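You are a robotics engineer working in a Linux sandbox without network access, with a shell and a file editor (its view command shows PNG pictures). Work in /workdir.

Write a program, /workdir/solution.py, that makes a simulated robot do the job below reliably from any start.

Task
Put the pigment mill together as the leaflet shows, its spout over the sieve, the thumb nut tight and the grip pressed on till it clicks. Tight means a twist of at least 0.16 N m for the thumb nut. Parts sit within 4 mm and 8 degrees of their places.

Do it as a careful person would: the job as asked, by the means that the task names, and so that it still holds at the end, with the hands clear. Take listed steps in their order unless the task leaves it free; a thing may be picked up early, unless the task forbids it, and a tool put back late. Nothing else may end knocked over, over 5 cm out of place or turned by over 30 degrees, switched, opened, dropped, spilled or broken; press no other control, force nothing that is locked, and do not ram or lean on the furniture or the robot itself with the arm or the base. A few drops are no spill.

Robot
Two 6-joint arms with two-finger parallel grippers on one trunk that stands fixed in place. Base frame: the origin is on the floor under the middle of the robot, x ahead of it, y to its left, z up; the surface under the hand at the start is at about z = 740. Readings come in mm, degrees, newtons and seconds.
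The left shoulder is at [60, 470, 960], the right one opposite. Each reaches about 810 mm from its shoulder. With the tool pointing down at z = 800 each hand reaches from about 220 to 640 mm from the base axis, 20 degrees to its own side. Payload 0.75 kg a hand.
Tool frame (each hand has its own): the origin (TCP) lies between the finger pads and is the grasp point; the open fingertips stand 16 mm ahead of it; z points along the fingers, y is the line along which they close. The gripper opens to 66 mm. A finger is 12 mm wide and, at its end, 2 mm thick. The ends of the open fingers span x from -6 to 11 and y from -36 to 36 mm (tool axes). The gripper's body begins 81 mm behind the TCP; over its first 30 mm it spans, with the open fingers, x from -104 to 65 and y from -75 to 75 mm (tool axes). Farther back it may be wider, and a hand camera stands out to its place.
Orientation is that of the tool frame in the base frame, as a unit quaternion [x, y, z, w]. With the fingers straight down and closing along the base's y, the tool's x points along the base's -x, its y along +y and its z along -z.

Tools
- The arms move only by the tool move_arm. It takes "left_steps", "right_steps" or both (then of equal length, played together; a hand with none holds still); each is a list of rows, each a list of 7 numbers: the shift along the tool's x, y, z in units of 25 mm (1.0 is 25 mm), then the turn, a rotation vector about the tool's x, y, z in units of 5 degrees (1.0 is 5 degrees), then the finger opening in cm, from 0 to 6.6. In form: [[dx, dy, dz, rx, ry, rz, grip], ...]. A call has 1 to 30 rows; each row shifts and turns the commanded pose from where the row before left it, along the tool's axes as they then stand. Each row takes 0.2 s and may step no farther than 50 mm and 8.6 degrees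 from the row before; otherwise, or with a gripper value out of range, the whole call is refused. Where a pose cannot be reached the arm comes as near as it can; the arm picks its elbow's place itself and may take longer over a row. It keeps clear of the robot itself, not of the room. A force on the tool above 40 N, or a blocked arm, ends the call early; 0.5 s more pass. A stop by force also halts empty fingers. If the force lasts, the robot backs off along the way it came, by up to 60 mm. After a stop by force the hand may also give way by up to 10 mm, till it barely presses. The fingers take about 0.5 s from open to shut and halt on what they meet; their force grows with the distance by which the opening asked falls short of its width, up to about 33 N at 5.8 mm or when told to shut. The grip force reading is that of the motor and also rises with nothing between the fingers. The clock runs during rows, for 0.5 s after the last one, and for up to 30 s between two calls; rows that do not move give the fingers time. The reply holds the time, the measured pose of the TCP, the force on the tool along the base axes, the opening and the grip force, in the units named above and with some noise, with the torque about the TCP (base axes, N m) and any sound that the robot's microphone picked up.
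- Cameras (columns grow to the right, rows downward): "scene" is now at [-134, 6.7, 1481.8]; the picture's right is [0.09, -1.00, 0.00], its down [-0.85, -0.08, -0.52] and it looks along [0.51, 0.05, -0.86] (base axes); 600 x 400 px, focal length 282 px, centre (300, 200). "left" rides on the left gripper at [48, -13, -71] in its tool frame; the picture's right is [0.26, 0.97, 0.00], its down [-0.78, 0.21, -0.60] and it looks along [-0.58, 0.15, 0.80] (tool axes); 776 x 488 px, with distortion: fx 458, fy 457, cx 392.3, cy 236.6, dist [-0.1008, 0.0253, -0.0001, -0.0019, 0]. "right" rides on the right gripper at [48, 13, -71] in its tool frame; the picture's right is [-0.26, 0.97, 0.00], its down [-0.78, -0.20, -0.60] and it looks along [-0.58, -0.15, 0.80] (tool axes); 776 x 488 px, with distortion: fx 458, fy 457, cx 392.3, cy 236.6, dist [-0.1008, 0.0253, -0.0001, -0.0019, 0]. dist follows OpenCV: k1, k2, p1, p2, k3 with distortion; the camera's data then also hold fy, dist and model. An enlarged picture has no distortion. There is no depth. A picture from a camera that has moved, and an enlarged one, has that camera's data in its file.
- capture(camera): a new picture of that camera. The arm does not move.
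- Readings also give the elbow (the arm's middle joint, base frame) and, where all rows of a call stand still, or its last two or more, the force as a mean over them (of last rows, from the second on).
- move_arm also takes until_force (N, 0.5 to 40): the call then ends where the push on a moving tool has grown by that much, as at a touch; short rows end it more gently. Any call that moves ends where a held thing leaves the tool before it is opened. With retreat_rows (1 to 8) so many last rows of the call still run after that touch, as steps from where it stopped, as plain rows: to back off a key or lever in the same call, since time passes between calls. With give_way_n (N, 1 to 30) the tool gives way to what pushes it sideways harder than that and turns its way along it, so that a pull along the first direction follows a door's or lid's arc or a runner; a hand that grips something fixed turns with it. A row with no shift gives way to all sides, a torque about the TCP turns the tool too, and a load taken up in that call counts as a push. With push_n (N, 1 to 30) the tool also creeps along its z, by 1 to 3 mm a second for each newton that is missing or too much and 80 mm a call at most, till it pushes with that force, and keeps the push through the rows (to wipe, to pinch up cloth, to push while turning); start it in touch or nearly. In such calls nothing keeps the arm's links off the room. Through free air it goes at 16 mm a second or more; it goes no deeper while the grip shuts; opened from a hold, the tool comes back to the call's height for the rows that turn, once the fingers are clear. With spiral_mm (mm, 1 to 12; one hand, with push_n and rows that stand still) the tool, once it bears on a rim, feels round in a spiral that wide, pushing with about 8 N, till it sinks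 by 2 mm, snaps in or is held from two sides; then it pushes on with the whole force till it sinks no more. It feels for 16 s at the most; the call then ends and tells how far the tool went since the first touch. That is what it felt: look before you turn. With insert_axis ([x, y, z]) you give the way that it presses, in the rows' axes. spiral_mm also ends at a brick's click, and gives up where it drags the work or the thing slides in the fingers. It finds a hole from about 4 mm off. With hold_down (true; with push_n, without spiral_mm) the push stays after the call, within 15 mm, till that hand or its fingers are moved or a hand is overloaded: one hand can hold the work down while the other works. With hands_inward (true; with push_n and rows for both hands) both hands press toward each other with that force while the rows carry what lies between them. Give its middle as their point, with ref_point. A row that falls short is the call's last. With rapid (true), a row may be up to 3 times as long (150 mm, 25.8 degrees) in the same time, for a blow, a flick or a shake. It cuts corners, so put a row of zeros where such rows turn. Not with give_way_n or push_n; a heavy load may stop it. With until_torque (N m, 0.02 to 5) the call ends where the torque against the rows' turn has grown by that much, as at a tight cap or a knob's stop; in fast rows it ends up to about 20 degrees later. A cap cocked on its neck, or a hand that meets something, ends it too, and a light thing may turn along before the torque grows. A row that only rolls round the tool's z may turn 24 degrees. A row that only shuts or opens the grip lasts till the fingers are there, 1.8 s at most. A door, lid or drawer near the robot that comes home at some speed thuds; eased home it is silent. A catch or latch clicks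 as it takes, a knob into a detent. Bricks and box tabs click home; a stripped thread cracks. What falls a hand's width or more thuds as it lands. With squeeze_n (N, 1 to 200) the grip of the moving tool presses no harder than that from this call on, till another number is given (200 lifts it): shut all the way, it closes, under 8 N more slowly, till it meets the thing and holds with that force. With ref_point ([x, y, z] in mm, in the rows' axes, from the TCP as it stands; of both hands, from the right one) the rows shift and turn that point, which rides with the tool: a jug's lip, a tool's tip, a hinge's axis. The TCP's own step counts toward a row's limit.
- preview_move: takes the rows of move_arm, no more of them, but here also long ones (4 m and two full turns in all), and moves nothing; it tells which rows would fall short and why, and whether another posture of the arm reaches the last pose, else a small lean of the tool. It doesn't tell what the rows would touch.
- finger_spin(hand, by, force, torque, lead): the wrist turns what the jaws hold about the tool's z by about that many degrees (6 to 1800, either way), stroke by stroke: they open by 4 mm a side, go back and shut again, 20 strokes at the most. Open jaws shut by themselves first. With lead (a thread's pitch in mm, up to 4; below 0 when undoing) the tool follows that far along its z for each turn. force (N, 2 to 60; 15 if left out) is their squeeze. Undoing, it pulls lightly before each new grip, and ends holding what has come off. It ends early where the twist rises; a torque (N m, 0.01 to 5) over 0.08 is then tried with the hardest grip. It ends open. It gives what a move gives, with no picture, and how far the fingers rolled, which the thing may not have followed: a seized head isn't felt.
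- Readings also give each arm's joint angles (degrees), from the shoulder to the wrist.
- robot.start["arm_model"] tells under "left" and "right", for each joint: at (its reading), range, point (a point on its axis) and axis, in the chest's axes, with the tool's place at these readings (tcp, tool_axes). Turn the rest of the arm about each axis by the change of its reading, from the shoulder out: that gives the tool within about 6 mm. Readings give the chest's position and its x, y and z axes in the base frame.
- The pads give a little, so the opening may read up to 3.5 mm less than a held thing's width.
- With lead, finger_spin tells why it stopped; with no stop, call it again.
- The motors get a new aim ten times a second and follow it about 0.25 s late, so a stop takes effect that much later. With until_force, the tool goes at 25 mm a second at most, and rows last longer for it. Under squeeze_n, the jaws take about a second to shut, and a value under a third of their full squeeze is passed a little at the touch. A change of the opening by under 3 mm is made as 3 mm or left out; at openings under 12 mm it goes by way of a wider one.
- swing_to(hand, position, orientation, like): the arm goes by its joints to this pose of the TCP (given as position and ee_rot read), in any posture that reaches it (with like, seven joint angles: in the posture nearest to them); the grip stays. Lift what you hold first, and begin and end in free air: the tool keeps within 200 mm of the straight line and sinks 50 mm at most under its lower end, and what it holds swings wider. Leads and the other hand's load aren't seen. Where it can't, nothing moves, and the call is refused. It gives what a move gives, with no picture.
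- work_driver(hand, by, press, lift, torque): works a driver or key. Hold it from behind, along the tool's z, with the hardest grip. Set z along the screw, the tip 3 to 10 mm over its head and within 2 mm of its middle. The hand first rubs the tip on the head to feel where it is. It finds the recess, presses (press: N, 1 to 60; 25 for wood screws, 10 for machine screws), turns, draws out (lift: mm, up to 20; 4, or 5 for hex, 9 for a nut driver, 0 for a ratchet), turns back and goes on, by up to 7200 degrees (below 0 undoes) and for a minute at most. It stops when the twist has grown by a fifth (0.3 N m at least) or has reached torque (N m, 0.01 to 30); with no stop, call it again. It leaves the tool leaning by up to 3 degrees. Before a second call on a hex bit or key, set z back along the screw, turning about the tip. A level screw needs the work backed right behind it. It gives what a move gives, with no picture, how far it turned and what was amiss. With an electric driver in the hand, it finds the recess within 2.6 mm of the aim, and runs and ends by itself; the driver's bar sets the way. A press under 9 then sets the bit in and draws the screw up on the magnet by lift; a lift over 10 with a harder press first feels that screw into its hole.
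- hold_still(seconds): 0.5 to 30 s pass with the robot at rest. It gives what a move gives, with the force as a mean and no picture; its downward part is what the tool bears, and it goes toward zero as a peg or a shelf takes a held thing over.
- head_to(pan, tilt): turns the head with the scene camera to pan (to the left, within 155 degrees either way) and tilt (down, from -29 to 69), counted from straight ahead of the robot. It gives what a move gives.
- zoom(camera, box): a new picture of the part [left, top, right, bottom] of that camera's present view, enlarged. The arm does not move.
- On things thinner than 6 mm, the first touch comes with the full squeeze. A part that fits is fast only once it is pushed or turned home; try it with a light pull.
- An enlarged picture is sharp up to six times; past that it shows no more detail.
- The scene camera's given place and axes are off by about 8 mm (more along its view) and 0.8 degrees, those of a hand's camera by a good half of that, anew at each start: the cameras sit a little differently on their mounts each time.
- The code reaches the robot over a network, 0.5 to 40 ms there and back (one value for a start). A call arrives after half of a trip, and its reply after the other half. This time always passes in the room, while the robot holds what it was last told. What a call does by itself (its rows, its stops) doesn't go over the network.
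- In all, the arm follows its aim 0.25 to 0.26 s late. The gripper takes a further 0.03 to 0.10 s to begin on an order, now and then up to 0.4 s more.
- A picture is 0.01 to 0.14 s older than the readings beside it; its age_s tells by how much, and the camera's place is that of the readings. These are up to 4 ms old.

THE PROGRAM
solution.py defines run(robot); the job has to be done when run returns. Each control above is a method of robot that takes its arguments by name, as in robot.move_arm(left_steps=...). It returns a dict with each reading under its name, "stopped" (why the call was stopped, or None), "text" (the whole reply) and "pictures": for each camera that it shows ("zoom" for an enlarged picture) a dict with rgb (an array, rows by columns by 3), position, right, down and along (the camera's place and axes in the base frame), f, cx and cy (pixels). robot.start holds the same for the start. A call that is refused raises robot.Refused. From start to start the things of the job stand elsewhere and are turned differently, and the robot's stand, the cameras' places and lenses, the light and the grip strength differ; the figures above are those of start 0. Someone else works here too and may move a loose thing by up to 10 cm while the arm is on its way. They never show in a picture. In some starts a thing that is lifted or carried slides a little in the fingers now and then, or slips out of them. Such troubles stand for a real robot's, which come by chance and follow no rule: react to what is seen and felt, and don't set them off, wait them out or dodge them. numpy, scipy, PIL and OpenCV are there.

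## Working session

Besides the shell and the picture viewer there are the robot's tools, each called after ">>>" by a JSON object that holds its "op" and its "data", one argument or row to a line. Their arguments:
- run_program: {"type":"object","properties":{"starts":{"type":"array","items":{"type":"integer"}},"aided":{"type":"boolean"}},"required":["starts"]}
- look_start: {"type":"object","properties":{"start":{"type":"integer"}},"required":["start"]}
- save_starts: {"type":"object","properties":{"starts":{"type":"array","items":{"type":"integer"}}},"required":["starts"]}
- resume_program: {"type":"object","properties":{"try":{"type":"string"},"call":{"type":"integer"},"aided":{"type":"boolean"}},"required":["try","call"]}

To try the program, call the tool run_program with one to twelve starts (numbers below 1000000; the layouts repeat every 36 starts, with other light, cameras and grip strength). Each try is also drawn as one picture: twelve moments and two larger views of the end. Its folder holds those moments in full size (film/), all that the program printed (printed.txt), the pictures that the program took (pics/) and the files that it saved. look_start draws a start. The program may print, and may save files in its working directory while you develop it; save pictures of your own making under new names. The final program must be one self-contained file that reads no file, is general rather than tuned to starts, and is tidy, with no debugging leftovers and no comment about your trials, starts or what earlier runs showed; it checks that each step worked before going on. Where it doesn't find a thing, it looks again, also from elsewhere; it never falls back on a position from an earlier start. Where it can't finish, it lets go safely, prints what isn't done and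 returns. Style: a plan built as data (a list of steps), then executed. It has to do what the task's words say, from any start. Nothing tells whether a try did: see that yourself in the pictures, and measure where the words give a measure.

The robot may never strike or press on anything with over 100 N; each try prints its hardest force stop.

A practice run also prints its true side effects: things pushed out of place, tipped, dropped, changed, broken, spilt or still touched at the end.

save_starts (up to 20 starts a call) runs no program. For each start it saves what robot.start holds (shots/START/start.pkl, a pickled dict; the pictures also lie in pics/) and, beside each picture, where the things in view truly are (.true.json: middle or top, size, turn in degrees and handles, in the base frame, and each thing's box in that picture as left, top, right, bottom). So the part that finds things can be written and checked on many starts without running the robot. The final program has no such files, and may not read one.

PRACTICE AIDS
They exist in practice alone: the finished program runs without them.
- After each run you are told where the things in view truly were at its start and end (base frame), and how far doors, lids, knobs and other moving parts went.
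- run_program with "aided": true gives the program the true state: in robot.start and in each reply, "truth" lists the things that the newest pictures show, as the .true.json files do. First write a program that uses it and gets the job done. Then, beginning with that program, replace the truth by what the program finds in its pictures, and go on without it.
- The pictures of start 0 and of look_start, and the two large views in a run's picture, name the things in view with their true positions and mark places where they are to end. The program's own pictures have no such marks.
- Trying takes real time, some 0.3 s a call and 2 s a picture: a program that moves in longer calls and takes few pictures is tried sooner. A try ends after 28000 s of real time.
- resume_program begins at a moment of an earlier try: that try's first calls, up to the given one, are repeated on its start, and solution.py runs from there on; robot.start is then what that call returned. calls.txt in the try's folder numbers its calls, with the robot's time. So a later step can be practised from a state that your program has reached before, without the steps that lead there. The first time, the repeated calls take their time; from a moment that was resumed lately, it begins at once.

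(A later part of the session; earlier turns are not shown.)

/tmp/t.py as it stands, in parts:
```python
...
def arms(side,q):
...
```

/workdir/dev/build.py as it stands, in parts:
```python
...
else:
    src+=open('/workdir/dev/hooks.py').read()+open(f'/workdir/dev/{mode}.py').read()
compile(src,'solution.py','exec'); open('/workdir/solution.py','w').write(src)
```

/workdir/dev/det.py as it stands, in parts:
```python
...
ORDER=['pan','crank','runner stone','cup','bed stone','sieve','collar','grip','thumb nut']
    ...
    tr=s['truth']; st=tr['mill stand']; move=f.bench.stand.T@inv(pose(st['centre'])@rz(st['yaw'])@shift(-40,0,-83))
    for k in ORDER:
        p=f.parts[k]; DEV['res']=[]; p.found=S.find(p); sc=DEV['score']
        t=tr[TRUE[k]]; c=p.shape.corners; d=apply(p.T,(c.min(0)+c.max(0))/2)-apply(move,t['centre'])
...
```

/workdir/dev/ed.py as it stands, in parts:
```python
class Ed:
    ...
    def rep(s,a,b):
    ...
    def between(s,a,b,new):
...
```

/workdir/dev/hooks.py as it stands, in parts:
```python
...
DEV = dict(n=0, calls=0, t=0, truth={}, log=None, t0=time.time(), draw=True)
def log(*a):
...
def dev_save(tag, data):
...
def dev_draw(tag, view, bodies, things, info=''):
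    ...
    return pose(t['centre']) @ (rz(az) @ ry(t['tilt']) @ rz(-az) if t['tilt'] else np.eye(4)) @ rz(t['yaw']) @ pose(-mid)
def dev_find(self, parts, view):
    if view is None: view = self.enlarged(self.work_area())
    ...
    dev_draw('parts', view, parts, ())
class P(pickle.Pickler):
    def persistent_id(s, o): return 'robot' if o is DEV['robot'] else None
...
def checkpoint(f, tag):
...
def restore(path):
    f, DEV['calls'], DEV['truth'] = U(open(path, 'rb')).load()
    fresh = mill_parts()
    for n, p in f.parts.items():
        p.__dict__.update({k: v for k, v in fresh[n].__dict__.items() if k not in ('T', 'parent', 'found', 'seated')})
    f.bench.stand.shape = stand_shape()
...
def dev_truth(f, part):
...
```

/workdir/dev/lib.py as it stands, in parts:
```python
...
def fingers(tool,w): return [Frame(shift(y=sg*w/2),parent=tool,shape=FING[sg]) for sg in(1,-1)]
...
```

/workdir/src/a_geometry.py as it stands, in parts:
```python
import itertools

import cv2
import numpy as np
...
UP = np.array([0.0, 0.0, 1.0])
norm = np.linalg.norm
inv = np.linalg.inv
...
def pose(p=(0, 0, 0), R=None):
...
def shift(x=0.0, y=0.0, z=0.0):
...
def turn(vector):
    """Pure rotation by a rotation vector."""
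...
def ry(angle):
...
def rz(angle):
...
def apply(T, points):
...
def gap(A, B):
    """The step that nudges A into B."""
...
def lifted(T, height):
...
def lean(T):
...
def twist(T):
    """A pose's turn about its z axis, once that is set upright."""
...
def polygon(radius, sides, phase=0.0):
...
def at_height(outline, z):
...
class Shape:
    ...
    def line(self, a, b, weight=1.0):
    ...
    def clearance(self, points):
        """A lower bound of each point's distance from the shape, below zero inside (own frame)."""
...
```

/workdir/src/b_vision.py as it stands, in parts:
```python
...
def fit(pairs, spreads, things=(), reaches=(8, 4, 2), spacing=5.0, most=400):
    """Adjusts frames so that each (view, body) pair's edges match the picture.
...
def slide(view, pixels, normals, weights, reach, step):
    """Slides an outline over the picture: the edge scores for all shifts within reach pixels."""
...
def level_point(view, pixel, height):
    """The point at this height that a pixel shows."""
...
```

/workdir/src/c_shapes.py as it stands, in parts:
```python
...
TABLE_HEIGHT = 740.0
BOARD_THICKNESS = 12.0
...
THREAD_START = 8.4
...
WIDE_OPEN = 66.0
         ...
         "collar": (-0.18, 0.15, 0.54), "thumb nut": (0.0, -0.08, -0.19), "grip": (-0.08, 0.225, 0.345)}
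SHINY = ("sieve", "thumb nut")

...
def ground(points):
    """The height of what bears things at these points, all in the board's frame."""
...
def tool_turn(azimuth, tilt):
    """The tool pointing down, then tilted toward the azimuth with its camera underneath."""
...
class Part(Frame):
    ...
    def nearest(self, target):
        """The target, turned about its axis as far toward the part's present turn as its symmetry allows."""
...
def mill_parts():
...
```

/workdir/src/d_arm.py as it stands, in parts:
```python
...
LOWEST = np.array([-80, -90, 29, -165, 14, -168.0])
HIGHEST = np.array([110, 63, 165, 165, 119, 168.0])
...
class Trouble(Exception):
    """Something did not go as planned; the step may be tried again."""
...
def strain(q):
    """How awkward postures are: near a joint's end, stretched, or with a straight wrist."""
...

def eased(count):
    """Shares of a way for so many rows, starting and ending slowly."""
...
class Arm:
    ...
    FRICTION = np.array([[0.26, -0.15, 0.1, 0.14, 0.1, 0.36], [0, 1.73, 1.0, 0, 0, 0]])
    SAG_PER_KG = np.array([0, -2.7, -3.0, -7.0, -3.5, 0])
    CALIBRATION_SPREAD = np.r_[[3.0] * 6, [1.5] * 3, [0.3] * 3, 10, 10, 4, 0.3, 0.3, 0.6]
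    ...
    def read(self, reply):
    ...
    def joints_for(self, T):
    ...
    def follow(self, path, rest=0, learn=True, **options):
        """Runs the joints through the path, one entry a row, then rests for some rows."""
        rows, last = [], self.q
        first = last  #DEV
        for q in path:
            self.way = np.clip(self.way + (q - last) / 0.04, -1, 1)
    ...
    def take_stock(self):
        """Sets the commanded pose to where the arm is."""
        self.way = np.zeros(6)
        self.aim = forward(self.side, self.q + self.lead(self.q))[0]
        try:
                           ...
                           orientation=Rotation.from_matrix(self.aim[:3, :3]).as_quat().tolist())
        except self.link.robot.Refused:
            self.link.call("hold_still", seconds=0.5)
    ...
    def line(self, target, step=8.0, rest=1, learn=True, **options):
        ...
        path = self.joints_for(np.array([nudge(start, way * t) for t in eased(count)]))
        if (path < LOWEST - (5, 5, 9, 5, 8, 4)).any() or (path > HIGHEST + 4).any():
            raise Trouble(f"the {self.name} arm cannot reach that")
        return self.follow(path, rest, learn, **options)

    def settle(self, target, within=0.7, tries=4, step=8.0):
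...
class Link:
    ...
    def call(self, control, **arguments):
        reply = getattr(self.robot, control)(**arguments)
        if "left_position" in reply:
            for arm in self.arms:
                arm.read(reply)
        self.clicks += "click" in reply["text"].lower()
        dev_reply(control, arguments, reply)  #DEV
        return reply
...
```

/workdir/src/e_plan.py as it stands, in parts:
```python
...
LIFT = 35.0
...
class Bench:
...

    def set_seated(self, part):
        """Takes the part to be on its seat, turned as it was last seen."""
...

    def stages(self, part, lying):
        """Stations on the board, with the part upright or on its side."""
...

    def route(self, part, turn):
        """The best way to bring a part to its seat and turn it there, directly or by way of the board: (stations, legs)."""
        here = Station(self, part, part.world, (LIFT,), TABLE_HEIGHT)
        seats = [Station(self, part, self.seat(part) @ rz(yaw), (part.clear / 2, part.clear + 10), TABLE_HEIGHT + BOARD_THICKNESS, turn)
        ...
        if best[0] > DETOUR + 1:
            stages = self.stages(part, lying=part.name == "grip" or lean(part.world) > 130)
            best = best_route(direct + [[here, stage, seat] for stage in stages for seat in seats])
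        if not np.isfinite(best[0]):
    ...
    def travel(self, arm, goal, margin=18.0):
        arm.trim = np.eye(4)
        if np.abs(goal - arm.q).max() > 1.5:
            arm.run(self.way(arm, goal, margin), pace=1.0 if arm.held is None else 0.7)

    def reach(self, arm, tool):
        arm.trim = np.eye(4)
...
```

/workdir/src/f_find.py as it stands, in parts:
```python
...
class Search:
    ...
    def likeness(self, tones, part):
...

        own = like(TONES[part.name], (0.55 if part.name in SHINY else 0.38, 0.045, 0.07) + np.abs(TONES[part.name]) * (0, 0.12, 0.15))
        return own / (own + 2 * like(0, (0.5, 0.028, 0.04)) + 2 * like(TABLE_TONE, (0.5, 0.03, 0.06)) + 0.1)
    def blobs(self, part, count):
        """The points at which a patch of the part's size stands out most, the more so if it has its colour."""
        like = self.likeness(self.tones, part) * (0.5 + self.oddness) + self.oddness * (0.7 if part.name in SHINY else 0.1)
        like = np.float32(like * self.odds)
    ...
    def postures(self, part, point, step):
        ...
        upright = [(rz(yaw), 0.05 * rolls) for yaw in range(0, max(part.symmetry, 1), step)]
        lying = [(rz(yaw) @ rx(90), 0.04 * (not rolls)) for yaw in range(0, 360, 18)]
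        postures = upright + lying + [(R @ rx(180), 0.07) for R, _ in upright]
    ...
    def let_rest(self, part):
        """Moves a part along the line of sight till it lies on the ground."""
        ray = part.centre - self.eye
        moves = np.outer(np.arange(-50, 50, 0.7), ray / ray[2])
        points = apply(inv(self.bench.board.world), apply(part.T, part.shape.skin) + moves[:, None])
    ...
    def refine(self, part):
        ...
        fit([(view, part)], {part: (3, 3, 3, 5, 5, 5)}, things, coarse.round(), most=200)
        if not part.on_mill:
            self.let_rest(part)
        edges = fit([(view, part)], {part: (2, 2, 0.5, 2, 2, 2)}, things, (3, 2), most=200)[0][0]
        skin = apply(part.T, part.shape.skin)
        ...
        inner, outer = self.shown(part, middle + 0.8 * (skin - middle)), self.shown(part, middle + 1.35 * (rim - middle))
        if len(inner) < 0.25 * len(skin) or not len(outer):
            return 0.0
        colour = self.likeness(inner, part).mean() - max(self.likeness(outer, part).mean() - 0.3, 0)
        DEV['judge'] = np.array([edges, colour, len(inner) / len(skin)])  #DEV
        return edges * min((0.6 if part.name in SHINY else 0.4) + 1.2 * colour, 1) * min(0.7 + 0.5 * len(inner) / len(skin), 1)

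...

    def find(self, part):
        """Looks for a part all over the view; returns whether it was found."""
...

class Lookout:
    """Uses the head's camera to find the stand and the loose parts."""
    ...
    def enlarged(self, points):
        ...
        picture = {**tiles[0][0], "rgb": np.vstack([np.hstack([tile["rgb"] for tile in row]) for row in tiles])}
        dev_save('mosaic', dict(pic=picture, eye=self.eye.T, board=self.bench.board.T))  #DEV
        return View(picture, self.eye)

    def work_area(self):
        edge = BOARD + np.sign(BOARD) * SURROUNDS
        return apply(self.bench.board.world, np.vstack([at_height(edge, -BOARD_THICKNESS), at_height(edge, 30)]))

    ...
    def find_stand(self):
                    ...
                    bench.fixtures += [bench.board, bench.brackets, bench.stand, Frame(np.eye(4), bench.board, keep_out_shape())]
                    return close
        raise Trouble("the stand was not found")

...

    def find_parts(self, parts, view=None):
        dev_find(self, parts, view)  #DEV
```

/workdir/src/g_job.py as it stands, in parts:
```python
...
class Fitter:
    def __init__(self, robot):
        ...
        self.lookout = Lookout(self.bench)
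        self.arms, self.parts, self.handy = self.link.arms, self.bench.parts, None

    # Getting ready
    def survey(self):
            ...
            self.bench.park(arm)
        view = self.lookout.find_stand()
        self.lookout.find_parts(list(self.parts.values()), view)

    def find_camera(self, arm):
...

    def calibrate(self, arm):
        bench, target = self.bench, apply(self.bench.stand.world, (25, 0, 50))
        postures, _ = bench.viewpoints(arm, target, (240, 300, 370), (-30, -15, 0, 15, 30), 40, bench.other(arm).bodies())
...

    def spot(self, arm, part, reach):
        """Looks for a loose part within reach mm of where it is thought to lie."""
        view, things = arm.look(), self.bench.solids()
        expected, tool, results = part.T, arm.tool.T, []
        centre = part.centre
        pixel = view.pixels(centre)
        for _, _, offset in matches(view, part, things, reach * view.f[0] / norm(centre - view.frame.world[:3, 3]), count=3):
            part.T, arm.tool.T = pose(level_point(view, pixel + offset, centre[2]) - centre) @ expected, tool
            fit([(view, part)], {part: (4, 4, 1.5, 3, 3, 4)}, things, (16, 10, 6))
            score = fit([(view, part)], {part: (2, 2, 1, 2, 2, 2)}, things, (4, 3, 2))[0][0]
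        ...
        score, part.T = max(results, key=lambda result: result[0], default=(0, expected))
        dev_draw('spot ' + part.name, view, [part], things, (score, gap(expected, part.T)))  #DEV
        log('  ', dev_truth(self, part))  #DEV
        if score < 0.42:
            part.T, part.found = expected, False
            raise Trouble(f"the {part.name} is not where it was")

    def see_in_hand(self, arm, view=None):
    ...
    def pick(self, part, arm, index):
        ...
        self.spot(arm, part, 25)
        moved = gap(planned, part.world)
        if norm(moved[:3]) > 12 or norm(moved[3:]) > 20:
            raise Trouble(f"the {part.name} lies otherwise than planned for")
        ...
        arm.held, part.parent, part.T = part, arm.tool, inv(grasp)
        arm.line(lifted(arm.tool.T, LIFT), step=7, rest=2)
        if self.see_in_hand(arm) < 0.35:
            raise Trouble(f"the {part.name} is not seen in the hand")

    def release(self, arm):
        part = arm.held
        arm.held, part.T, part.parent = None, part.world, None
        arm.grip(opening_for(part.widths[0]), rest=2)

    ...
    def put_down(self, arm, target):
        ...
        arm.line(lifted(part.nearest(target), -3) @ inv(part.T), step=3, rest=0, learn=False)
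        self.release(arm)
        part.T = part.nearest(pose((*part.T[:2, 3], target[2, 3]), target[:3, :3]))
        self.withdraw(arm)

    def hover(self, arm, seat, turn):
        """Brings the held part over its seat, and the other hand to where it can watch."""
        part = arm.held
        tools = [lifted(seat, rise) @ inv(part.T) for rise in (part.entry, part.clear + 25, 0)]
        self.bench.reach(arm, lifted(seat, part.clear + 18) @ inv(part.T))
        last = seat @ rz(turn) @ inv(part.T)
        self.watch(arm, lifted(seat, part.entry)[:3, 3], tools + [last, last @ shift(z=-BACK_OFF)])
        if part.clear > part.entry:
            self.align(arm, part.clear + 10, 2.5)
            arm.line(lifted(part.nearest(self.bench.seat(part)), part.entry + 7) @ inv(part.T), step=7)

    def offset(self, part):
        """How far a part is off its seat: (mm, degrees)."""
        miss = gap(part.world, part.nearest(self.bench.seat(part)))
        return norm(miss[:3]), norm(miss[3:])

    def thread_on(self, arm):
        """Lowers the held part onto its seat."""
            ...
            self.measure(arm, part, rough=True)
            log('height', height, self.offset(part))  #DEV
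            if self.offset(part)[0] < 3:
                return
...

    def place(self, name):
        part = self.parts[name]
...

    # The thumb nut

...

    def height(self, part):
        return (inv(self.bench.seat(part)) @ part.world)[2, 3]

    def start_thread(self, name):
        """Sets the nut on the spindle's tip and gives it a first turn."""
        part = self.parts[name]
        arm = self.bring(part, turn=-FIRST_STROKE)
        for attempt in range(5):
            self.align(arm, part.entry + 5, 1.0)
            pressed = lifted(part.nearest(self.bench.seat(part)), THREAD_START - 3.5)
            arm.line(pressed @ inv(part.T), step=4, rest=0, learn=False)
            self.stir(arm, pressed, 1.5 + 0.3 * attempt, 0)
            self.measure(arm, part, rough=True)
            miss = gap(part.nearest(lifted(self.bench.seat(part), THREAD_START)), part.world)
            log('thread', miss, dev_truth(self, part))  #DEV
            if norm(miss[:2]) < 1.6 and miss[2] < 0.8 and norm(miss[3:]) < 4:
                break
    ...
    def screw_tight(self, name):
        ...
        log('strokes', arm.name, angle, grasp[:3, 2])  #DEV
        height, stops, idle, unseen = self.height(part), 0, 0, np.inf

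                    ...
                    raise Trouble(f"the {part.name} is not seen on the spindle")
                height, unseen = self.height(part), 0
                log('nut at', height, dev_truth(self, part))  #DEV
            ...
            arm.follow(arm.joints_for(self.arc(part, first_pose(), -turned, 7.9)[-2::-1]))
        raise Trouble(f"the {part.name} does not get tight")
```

```bash
cd /workdir; grep -h -B0 "width" runs/016_start1[358]/log.txt | awk '{print $NF}' | tr '\n' ' '; python3 - <<'E'
exec(open('/workdir/dev/ed.py').read())
with Ed('src/c_shapes.py') as e:
    e.rep('''SHINY = ("sieve", "thumb nut")''','''SHINE = {"sieve": 0.45, "thumb nut": 0.2}''')
with Ed('src/f_find.py') as e:
    e.rep("(0.55 if part.name in SHINY else 0.38,","(0.55 if part.name in SHINE else 0.38,")
    e.rep("(0.7 if part.name in SHINY else 0.1)","(0.7 if part.name in SHINE else 0.1)")
    e.rep("min((0.6 if part.name in SHINY else 0.4) + 1.2 * colour, 1)","min(0.4 + SHINE.get(part.name, 0) + 1.2 * colour, 1)")
    e.rep('''        lying = [(rz(yaw)''','''        if part.on_mill:
            tipped = [(turn(15 * hinge) @ R, 0.03) for R, _ in upright[::3] for hinge in at_height(polygon(1, 6), 0)]
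            return [(R, 0.0) for R, _ in upright] + tipped
        lying = [(rz(yaw)''')
    e.rep('''        """Moves a part along the line of sight till it lies on the ground."""
        ray = part.centre - self.eye
''','''        """Moves a part along the line of sight till it lies on the ground, or over its seat if it is on the mill."""
        ray = part.centre - self.eye
        if part.on_mill:
            off = (self.bench.seat(part)[:3, 3] - part.centre)[:2]
            part.T = pose(ray * (off @ ray[:2]) / (ray[:2] @ ray[:2] + 0.01 * ray @ ray)) @ part.T
            return
''')
    e.rep('''        if not part.on_mill:
            self.let_rest(part)
''','''        self.let_rest(part)
''')
    e.rep('''        if len(inner) < 0.25 * len(skin) or not len(outer):
''','''        if len(inner) < 0.25 * len(skin) or not len(outer) or (part.on_mill and self.bench.height(part) < -4):
''')
    e.between('    def find(self, part):','class Lookout','''    def find(self, part, on_mill=False):
        """Looks for a part all over the view, and on the mill if it may be there."""
        known, results = part.T, [(0.0, part.T, False)]
        part.on_mill = on_mill
        for height in sorted({0, part.entry, part.clear}) if on_mill else ():
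            results.append((*self.match_near(part, apply(self.bench.seat(part), part.middle + height * UP), 14), True))
        part.on_mill = False
        for point in self.blobs(part, 8):
            if max(result[0] for result in results) < 0.7:
                results.append((*self.match_near(part, point, 6 + 0.7 * part.radius), False))
        score, T, part.on_mill = max(results, key=lambda result: result[0])
        if score > 0.4:
            score, T = max((score, T), self.match_near(part, apply(T, part.middle), 4), key=lambda result: result[0])
        part.found = score > 0.5
        part.T = T if part.found else known
        DEV['score'] = score  #DEV
        log('find', part.name, round(score, 2), part.centre, lean(part.T).round(), 'mill' * part.on_mill)  #DEV

    def confirm(self, part):
        """Whether a part still lies about where it was, or is hidden there."""
        known = part.T
        if self.share_in_view(part) < 0.6:
            return True
        score, moved = self.refine(part), gap(known @ pose(part.middle), part.T @ pose(part.middle))
        log('confirm', part.name, round(score, 2), moved) if score < 0.6 or norm(moved[:3]) > 4 else None  #DEV
        if score < 0.55 or (norm(moved[:3]) < 4 and norm(moved[3:]) < 15):
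            part.T = known
        return score >= 0.55


''')
    e.between('    def find_parts(self','  #DEV\n','''    def find_parts(self, wanted=None):
        """Looks again for each loose part that is not where it was. The wanted one may have dropped onto the mill."""
        search = Search(self.bench, self.enlarged(self.work_area()))
        loose = sorted((part for part in self.bench.parts.values() if not part.seated), key=lambda part: -part.radius)
        for part in loose:
            part.found = part.found and search.confirm(part)
        for part in loose:
            if not part.found:
                search.find(part, on_mill=part is wanted)
        dev_draw('parts', search.view, [part for part in loose if part.found], ())''')
    e.rep("        dev_save('mosaic', dict(pic=picture, eye=self.eye.T, board=self.bench.board.T))  #DEV\n","")
    e.rep("                    return close\n","                    return\n")
    e.rep("np.vstack([at_height(edge, -BOARD_THICKNESS), at_height(edge, 30)])","np.vstack([at_height(edge, -BOARD_THICKNESS), at_height(edge, 30), (0, 0, 200)])")
with Ed('src/d_arm.py') as e:
    e.rep("[0, -2.7, -3.0, -7.0, -3.5, 0]","[0, -2.75, -2.9, -8.5, -3.3, 0]")
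    e.rep('''        self.way = np.zeros(6)
        self.aim = forward''','''        self.way, self.push = np.zeros(6), 0.0
        self.aim = forward''')
    e.rep("except self.link.robot.Refused:","except Trouble:")
    e.rep('''        if (path < LOWEST - (5, 5, 9, 5, 8, 4)).any() or (path > HIGHEST + 4).any():
            raise Trouble(f"the {self.name} arm cannot reach that")
        return self.follow(path, rest, learn, **options)
''','''        return self.follow(path, rest, learn, **options)
''')
    e.rep('''        rows, last = [], self.q
        first = last  #DEV
''','''        if not all(within_reach(q) for q in path[-1:]):
            raise Trouble(f"the {self.name} arm cannot reach that")
        rows, last = [], self.q
        first = last  #DEV
''')
    e.rep('''def eased(count):''','''def within_reach(q):
    return (q > LOWEST - (5, 5, 9, 5, 8, 4)).all() and (q < HIGHEST + 4).all()


def eased(count):''')
    e.rep('''        reply = getattr(self.robot, control)(**arguments)
''','''        try:
            reply = getattr(self.robot, control)(**arguments)
        except self.robot.Refused as refusal:
            raise Trouble(f"{control} was refused: {refusal}") from refusal
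''')
    e.rep('''        self.clicks += "click" in reply["text"].lower()
''','''        self.clicks += bool(re.search("heard.*(click|snap)", reply["text"]))
''')
with Ed('src/a_geometry.py') as e:
    e.rep("import itertools\n","import itertools\nimport re\n")
with Ed('src/e_plan.py') as e:
    e.rep('''    def set_seated(self, part):''','''    def height(self, part):
        return (inv(self.seat(part)) @ part.world)[2, 3]

    def offset(self, part):
        """How far a part is off its seat: (mm, degrees)."""
        miss = gap(part.world, part.nearest(self.seat(part)))
        return norm(miss[:3]), norm(miss[3:])

    def over_seat(self, part):
        return norm((self.seat(part)[:3, 3] - part.centre)[:2]) < 20 and self.height(part) > -10

    def rise(self, part):
        """How far a part has to be lifted to be free."""
        return max(part.clear + 12 - self.height(part), 5) if self.over_seat(part) else LIFT

    def set_seated(self, part):''')
    e.rep("here = Station(self, part, part.world, (LIFT,), TABLE_HEIGHT)","here = Station(self, part, part.world, (self.rise(part),), TABLE_HEIGHT)")
    e.between('''    def stages(self, part, lying):''','''    def route(''','''    def stages(self, part, lying, every):
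        """Poses on the board, with the part upright or on its side, at every 30 degrees of this much turn."""
        posture = ry(90) @ pose(-part.middle) if lying else np.eye(4)
        posture = lifted(posture, -apply(posture, part.shape.corners)[:, 2].min())
        return [pose(spot) @ rz(yaw) @ posture for spot in self.free_spots(part) for yaw in range(0, max(every, 1), 30)]

    def easiest(self, arm, tools, costs, opening, things):
        """The cost and index of the best of these tool poses that can be reached from above."""
        ends = [arm.joints_for(lifted(tools, rise)) for rise in (0, LIFT)]
        costs = costs + np.maximum(*map(strain, ends))
        for i in np.argsort(costs)[:np.isfinite(costs).sum()]:
            if clearance(*arm.feelers(ends[0][i], opening), things, cap=2.0)[0] > 0:
                return costs[i], i
        return np.inf, 0

    def resting_place(self, arm):
        """Where an arm can put down what it holds."""
        part = arm.held
        upright, lying = (np.array(self.stages(part, lying, 360)) for lying in (False, True))
        lying = np.array([T @ rz(twist(inv(T) @ part.world) + roll) for T in lying for roll in (-45, 0, 45)])
        places = np.vstack([upright, lying])
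        costs = np.repeat([1, 0] if part.name == "grip" else [0, 20], [len(upright), len(lying)]) + norm(places[:, :3, 3] - part.centre, axis=1) / 100
        cost, i = self.easiest(arm, places @ inv(part.T), costs, opening_for(part.widths[0]), self.obstacles(part))
        if not np.isfinite(cost):
            raise Trouble(f"no place to put the {part.name} down")
        return places[i]

    def best_press(self, part):
        """The arm, and its pose in the part's frame, for pressing on the part's top with shut fingers."""
        turns = list(itertools.product(range(0, 360, 15), range(-50, 51, 10)))
        touches = np.array([shift(z=part.height) @ tool_turn(azimuth, tilt) @ shift(-2 - 5 * np.sign(tilt), 0, -16) for azimuth, tilt in turns])
        costs = (np.array(turns)[:, 1] / 25) ** 2
        cost, i, arm = min(((*self.easiest(arm, part.world @ touches, costs, 0, self.obstacles(part)), arm) for arm in self.arms),
                           key=lambda option: option[0])
        if not np.isfinite(cost):
            raise Trouble(f"no hand can press on the {part.name}")
        return arm, touches[i]

''')
    e.rep('''            stages = self.stages(part, lying=part.name == "grip" or lean(part.world) > 130)
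''','''            lying = part.name == "grip" or lean(part.world) > 130
            stages = [Station(self, part, T, (LIFT,), TABLE_HEIGHT + BOARD_THICKNESS)
                      for T in self.stages(part, lying, 360 if lying else part.symmetry)]
''')
    e.rep('''        arm.trim = np.eye(4)
        if np.abs(goal - arm.q).max() > 1.5:
''','''        arm.trim = np.eye(4)
        if not within_reach(goal):
            raise Trouble(f"the {arm.name} arm cannot reach that")
        if np.abs(goal - arm.q).max() > 1.5:
''')
with Ed('src/g_job.py') as e:
    e.rep('''self.arms, self.parts, self.handy = self.link.arms, self.bench.parts, None
''','''self.arms, self.parts = self.link.arms, self.bench.parts
        self.handy, self.clicks_before = None, 0
''')
    e.rep('''        view = self.lookout.find_stand()
        self.lookout.find_parts(list(self.parts.values()), view)
''','''        self.lookout.find_stand()
        self.lookout.find_parts()
''')
    e.rep('''    def calibrate(self, arm):
        bench, target =''','''    def calibrate(self, side):
        arm = self.arms[side == "right"]
        bench, target =''')
    e.rep('''    def spot(self, arm, part, reach):''','''    def locate(self, part):
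        """Looks over the loose parts with the head, and for this one with the hands if the head does not see it."""
        bench = self.bench
        for arm in self.arms:
            bench.park(arm)
        self.lookout.find_parts(part)
        places = apply(bench.board.world, at_height(list(itertools.product((-270, -50, 160, 370), (-190, 110))), 0))
        for place in sorted(places, key=lambda place: norm(place - part.centre)):
            if part.found:
                return
            options = [(strain(q) + 6 * sight[2], arm, q) for arm in self.arms
                       for q, sight in zip(*bench.viewpoints(arm, place, (300, 360), range(-30, 31, 15), 30))]
            if options:
                _, arm, q = min(options, key=lambda option: option[0])
                bench.park(bench.other(arm))
                arm.opening = WIDE_OPEN
                bench.travel(arm, q, margin=30.0)
                Search(bench, arm.look()).find(part)
        if not part.found:
            raise Trouble(f"the {part.name} is nowhere to be seen")

    def spot(self, arm, part, reach):''')
    e.rep('''        dev_draw('spot ' + part.name''','''        if score < 0.5:
            score, part.T = max((score, part.T), Search(self.bench, view).match_near(part, centre, reach), key=lambda result: result[0])
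        dev_draw('spot ' + part.name''')
    e.rep('''            part.T, part.found = expected, False
''','''            part.T, part.found = expected, False
            part.missed_at.append(centre)
''')
    e.rep('''        expected, tool, results = part.T, arm.tool.T, []
        centre = part.centre
''','''        expected, centre, results = part.T, part.centre, []
''')
    e.rep('''            part.T, arm.tool.T = pose(level_point(view, pixel + offset, centre[2]) - centre) @ expected, tool
            fit([(view, part)], {part: (4, 4, 1.5, 3, 3, 4)}''','''            part.T = pose(level_point(view, pixel + offset, centre[2]) - centre) @ expected
            fit([(view, part)], {part: (4, 4, 4 if part.on_mill else 1.5, 4, 4, 4)}''')
    e.rep('''        moved = gap(planned, part.world)
''','''        moved = gap(planned @ pose(part.hold), part.world @ pose(part.hold))
''')
    e.rep('''        arm.line(lifted(arm.tool.T, LIFT), step=7, rest=2)
        if self.see_in_hand(arm) < 0.35:
''','''        self.lift(arm)
        if self.see_in_hand(arm) < 0.35:
''')
    e.rep('''    def release(self, arm):
        part = arm.held
        arm.held, part.T, part.parent = None, part.world, None
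''','''    def lift(self, arm):
        """Lifts the held part clear. One that sticks on the mill is let go."""
        part, start, rise = arm.held, arm.tool.T, self.bench.rise(arm.held)
        if not self.bench.over_seat(part):
            return arm.line(lifted(start, rise), step=7, rest=2)
        for height in np.linspace(0, rise, int(rise / 20) + 2)[1:]:
            arm.line(lifted(start, height), step=4, rest=2, learn=False)
            if arm.tool.T[2, 3] < start[2, 3] + height - 11:
                arm.take_stock()
                self.release(arm)
                raise Trouble(f"the {part.name} sticks on the mill")

    def release(self, arm):
        part = arm.held
        arm.held, part.T, part.parent = None, part.world, None
        part.on_mill = self.bench.over_seat(part)
''')
    e.between('''    def offset(self, part):''','''    def thread_on(''','')
    e.rep("log('height', height, self.offset(part))","log('height', height, self.bench.offset(part))")
    e.rep("if self.offset(part)[0] < 3:","if self.bench.offset(part)[0] < 3:")
    e.between('''    def place(self, name):''','''    # The thumb nut''','''    def leave(self, arm):
        """Lets go of the held part and checks that it sits in its place."""
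        part = arm.held
        self.release(arm)
        self.withdraw(arm)
        part.found = self.measure(arm, part, rough=True) > 0.35
        log('SEATED', part.name, gap(part.nearest(self.bench.stand.world @ part.seat), part.world), dev_truth(self, part))  #DEV
        if not self.sits(part):
            raise Trouble(f"the {part.name} does not sit in its place")
        self.bench.set_seated(part)

    def sits(self, part):
        distance, angle = self.bench.offset(part)
        return part.found and distance < 3 and angle < 4.5

    def place(self, name):
        part = self.parts[name]
        self.locate(part)
        if self.sits(part):
            return self.bench.set_seated(part)
        arm = self.bring(part)
        self.thread_on(arm)
        self.leave(arm)

''')
    e.between('''    def height(self, part):''','''    def start_thread(''','')
    e.rep('''    def start_thread(self, name):
        """Sets the nut on the spindle's tip and gives it a first turn."""
        part = self.parts[name]
''','''    def start_thread(self, part):
        """Sets the nut on the spindle's tip and gives it a first turn."""
''')
    e.rep('''        self.release(arm)
        part.seated = True
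        self.withdraw(arm)
        self.measure(arm, part, rough=True)
        if self.height(part) > THREAD_START + 0.7 or lean(part.world) > 4:
            part.seated = False
            raise Trouble(f"the {part.name} has not caught the thread")
        self.handy = arm

    def screw_tight(self, name):
        """Turns the nut down stroke by stroke till the twist stops the hand twice in a row."""
        bench, part = self.bench, self.parts[name]
''','''        self.release(arm)
        self.withdraw(arm)
        part.found = self.measure(arm, part, rough=True) > 0.35
        if not self.on_thread(part):
            raise Trouble(f"the {part.name} has not caught the thread")
        self.handy = arm

    def on_thread(self, part):
        return part.found and self.bench.over_seat(part) and self.bench.height(part) < THREAD_START + 1.2 and lean(part.world) < 5

    def screw_on(self, name):
        part = self.parts[name]
        self.locate(part)
        if not self.on_thread(part):
            self.start_thread(part)
        self.screw_tight(part)

    def screw_tight(self, part):
        """Turns the nut down stroke by stroke till the twist stops the hand twice in a row."""
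        bench = self.bench
''')
    e.rep("height, stops, idle, unseen = self.height(part), 0, 0, np.inf","height, stops, idle, unseen = bench.height(part), 0, 0, np.inf")
    e.rep("height, unseen = self.height(part), 0","height, unseen = bench.height(part), 0")
    e.rep('''        raise Trouble(f"the {part.name} does not get tight")
''','''        raise Trouble(f"the {part.name} does not get tight")

    # The grip

    def clicked(self):
        return self.link.clicks > self.clicks_before

    def press(self, arm, forces):
        """Presses straight down, harder and harder, till the click is heard or the fingers slide."""
        start, q = arm.tool.T, arm.q
        for arm.push in forces:
            arm.follow([q], rest=2, learn=False)
            log('push', arm.push, DEV['last'][arm.name + '_force'], gap(start, arm.tool.T), self.clicked())  #DEV
            if self.clicked() or norm(gap(start, arm.tool.T)[:3]) > 4.5:
                break
        for arm.push in np.linspace(arm.push, 0, 4)[1:]:
            arm.follow([q], learn=False)

    def press_top(self, part):
        """Presses on the part's top with shut fingers, which bear more than their grip does."""
        bench = self.bench
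        arm, touch = bench.best_press(part)
        bench.park(bench.other(arm))
        arm.opening = 0
        bench.reach(arm, lifted(part.world, LIFT) @ touch)
        self.watch(arm, part.centre, [lifted(part.world, rise) @ touch for rise in (0, LIFT)])
        part.found = self.measure(arm, part, rough=True) > 0.35
        if not self.sits(part):
            raise Trouble(f"the {part.name} is not on its pin")
        arm.settle(lifted(part.world, 5) @ touch, within=1.0, step=5)
        arm.line(lifted(part.world, -2) @ touch, step=3, learn=False)
        self.press(arm, range(8, 37, 4))
        arm.line(lifted(part.world, LIFT) @ touch, step=6, rest=2)

    def press_on(self, name):
        part = self.parts[name]
        if not part.seated:
            self.locate(part)
        if not self.sits(part):
            part.seated, arm = False, self.bring(part)
            self.clicks_before = self.link.clicks
            self.thread_on(arm)
            self.press(arm, DEV.get('hold', (6, 9, 12, 15, 18)))  #DEV
            self.leave(arm)
        if not self.clicked():
            self.press_top(part)
        if not self.clicked():
            raise Trouble(f"the {part.name} has not clicked")

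    # Ending a step, well or badly

    def stand_clear(self):
        for arm in self.arms:
            self.bench.park(arm)

    def free_hands(self):
        """Takes both hands away from the work; a part that is still held is put down on the board."""
        bench = self.bench
        for arm in sorted(self.arms, key=lambda arm: arm.held is not None):
            arm.take_stock()
            part = arm.held
            if part is not None and arm.width > 0.2 * part.widths[0]:
                self.see_in_hand(arm)
                self.lift(arm)
                self.put_down(arm, bench.resting_place(arm))
            else:
                if part is not None:
                    self.release(arm)
                    part.found = False
                elif arm.opening == 0:
                    arm.grip(opening_for(arm.width + 5), rest=2)
                if clearance(*arm.feelers(arm.q, arm.width), bench.obstacles(), cap=15.0)[0] < 15:
                    self.withdraw(arm)
            bench.park(arm)


def attempt(action, *arguments):
    """Runs an action; returns what went wrong, if anything."""
    try:
        action(*arguments)
    except (Trouble, ArithmeticError, LookupError, ValueError, RuntimeError, cv2.error) as trouble:
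        log('TROUBLE', action.__name__, arguments, trouble, '' if isinstance(trouble, Trouble) else traceback.format_exc())  #DEV
        return str(trouble) or type(trouble).__name__
    return None


PLAN = [
    ("find the stand and the parts", Fitter.survey),
    ("calibrate the left arm", Fitter.calibrate, "left"),
    ("calibrate the right arm", Fitter.calibrate, "right"),
    ("put the cup into the ring", Fitter.place, "cup"),
    ("put the sieve on the cup", Fitter.place, "sieve"),
    ("put the pan on the post, its spout over the sieve", Fitter.place, "pan"),
    ("put the bed stone on the post", Fitter.place, "bed stone"),
    ("put the runner stone on the bed stone", Fitter.place, "runner stone"),
    ("put the crank on the runner stone", Fitter.place, "crank"),
    ("put the collar on the crank", Fitter.place, "collar"),
    ("screw the thumb nut tight", Fitter.screw_on, "thumb nut"),
    ("press the grip on till it clicks", Fitter.press_on, "grip"),
    ("take the hands away", Fitter.stand_clear),
]
TRIES = 6


def execute(fitter, plan):
    for number, (words, action, *arguments) in enumerate(plan):
        for _ in range(TRIES):
            trouble = attempt(action, fitter, *arguments)
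            if trouble is None:
                break
            print(f"Could not {words}: {trouble}.")
            any(attempt(fitter.free_hands) is None for _ in range(3))
            checkpoint(fitter, f'trouble{DEV["calls"]}')  #DEV
        else:
            print("Not done: " + "; ".join(step[0] for step in plan[number:]) + ".")
            return
        checkpoint(fitter, f'{len(PLAN) - len(plan) + number + 1}')  #DEV
    print("The mill is put together.")


def run(robot):
    execute(Fitter(robot), PLAN)
''')
with Ed('dev/hooks.py') as e:
    e.between("def dev_find(","class P(","")
    e.rep("('T', 'parent', 'found', 'seated')","('T', 'parent', 'found', 'seated', 'on_mill', 'missed_at')")
    e.rep("""    fresh = mill_parts()
""","""    fresh = mill_parts(); f.bench.deck = f.bench.fixtures[1]; f.__dict__.setdefault('clicks_before', 0)
""")
    e.rep("        p.__dict__.update(","        p.__dict__.setdefault('on_mill', False); p.__dict__.setdefault('missed_at', [])\n        p.__dict__.update(")
with Ed('dev/det.py') as e:
    e.rep("p.found=S.find(p);","S.find(p);")
    e.rep("for k in ORDER:","for k in sorted(ORDER,key=lambda k:-f.parts[k].radius):")
    e.rep("ims=[]; ","ims=[]; DEV['log']=open('/dev/null','w'); ")
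E
cat > dev/e1.py <<'E'
def body(robot):
    execute(Fitter(robot), PLAN)
E
python3 dev/build.py e1 && export OMP_NUM_THREADS=1 OPENBLAS_NUM_THREADS=1; python3 dev/det.py a $(seq 36 45) > /tmp/a.txt 2>&1 & python3 dev/det.py b $(seq 46 55) > /tmp/b.txt 2>&1; wait; cat /tmp/a.txt /tmp/b.txt | sed 's#/0.[0-9][0-9]/0.[0-9][0-9]##g'
```

```text
48.3 -- 50.5 -- 3.0 -- 57.4 -- 48.3 -- 50.7 -- 3.0 -- 57.3 -- 48.7 -- 50.0 -- 4.5 -- 57.1 -- 57.3 -- 37.5 -- 31.8 -- 29.8 36 17s 0.72#0 0.85#0 0.83#1 0.90#0 0.92#0 0.76#0 0.90#0 0.74#0 0.73#0
37 17s 0.70#2 0.86#0 0.77#0 0.86#0 0.90#0 0.88#0 0.79#0 0.78#0 0.80#0
38 16s 0.70#1 0.81#0 0.79#0 0.81#0 0.86#1 0.87#0 0.86#0 0.79#0 0.78#0
39 15s 0.74#0 0.85#0 0.82#0 0.87#0 0.78#1 0.90#0 0.85#0 0.78#0 0.86#0
40 17s 0.74#2 0.78#0 0.81#0 0.89#0 0.91#0 0.87#0 0.89#0 0.71#1 0.70#1
41 23s 0.69#2 0.80#0 0.77#0 0.77#0 0.88#0 0.84#0 0.82#0 0.68#0 0.81#0
42 22s 0.73#1 0.85#0 0.81#0 0.86#0 0.70#0 0.84#0 0.84#0 0.69#0 0.83#0
43 16s 0.73#3 0.84#0 0.81#0 0.89#0 0.91#0 0.76#0 0.89#0 0.76#0 0.77#2
44 22s 0.71#0 0.80#0 0.76#0 0.89#0 0.87#0 0.86#0 0.86#0 0.79#0 0.74#0
45 19s 0.77#0 0.85#0 0.82#0 0.90#0 0.91#0 0.82#0 0.86#0 0.74#2 0.79#0
46 thumb nut 0.66 [0.67 0.66 1.  ] other 0.50 alt 0.48 [-1.36  0.57  0.61] tilt 46/46 dyaw 0
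    other [0.63 0.2  1.  ] [597.83  95.29 747.65] 45.0
46 20s 0.75#1 0.86#0 0.77#0 0.88#0 0.85#0 0.90#0 0.82#0 0.66#0 0.84#0
47 13s 0.72#1 0.81#0 0.80#0 0.88#0 0.93#0 0.87#0 0.88#0 0.71#0 0.80#0
48 18s 0.76#1 0.86#0 0.79#0 0.90#0 0.92#0 0.83#0 0.89#0 0.66#5 0.79#0
49 13s 0.77#0 0.87#0 0.81#0 0.90#0 0.92#0 0.88#0 0.88#0 0.71#0 0.77#1
50 19s 0.77#2 0.84#0 0.78#0 0.89#0 0.92#0 0.87#0 0.80#0 0.81#0 0.82#0
51 20s 0.75#2 0.83#0 0.78#0 0.85#0 0.91#0 0.88#0 0.86#0 0.69#0 0.73#0
52 22s 0.72#0 0.84#0 0.75#0 0.84#0 0.89#0 0.85#0 0.88#0 0.74#1 0.70#5
53 thumb nut 0.80 [0.81 0.71 1.  ] other 0.30 alt 0.42 [ 0.5  -1.52  0.54] tilt 33/22 dyaw 0
    other [0.34 0.62 1.  ] [731.68 227.98 755.72] 88.0
53 18s 0.74#1 0.86#0 0.79#0 0.90#0 0.92#0 0.85#0 0.87#0 0.80#1 0.79#0
54 20s 0.71#1 0.83#0 0.79#0 0.87#0 0.92#0 0.86#0 0.85#0 0.81#0 0.82#0
55 thumb nut 0.85 [0.86 0.74 1.  ] other 0.00 alt 0.45 [ 0.45 -0.54  0.43] tilt 31/19 dyaw 0
    other 0 [345.07 -71.74 744.14] 31.0
55 13s 0.76#0 0.87#0 0.80#0 0.88#0 0.91#0 0.87#0 0.81#0 0.85#0 0.82#1
```

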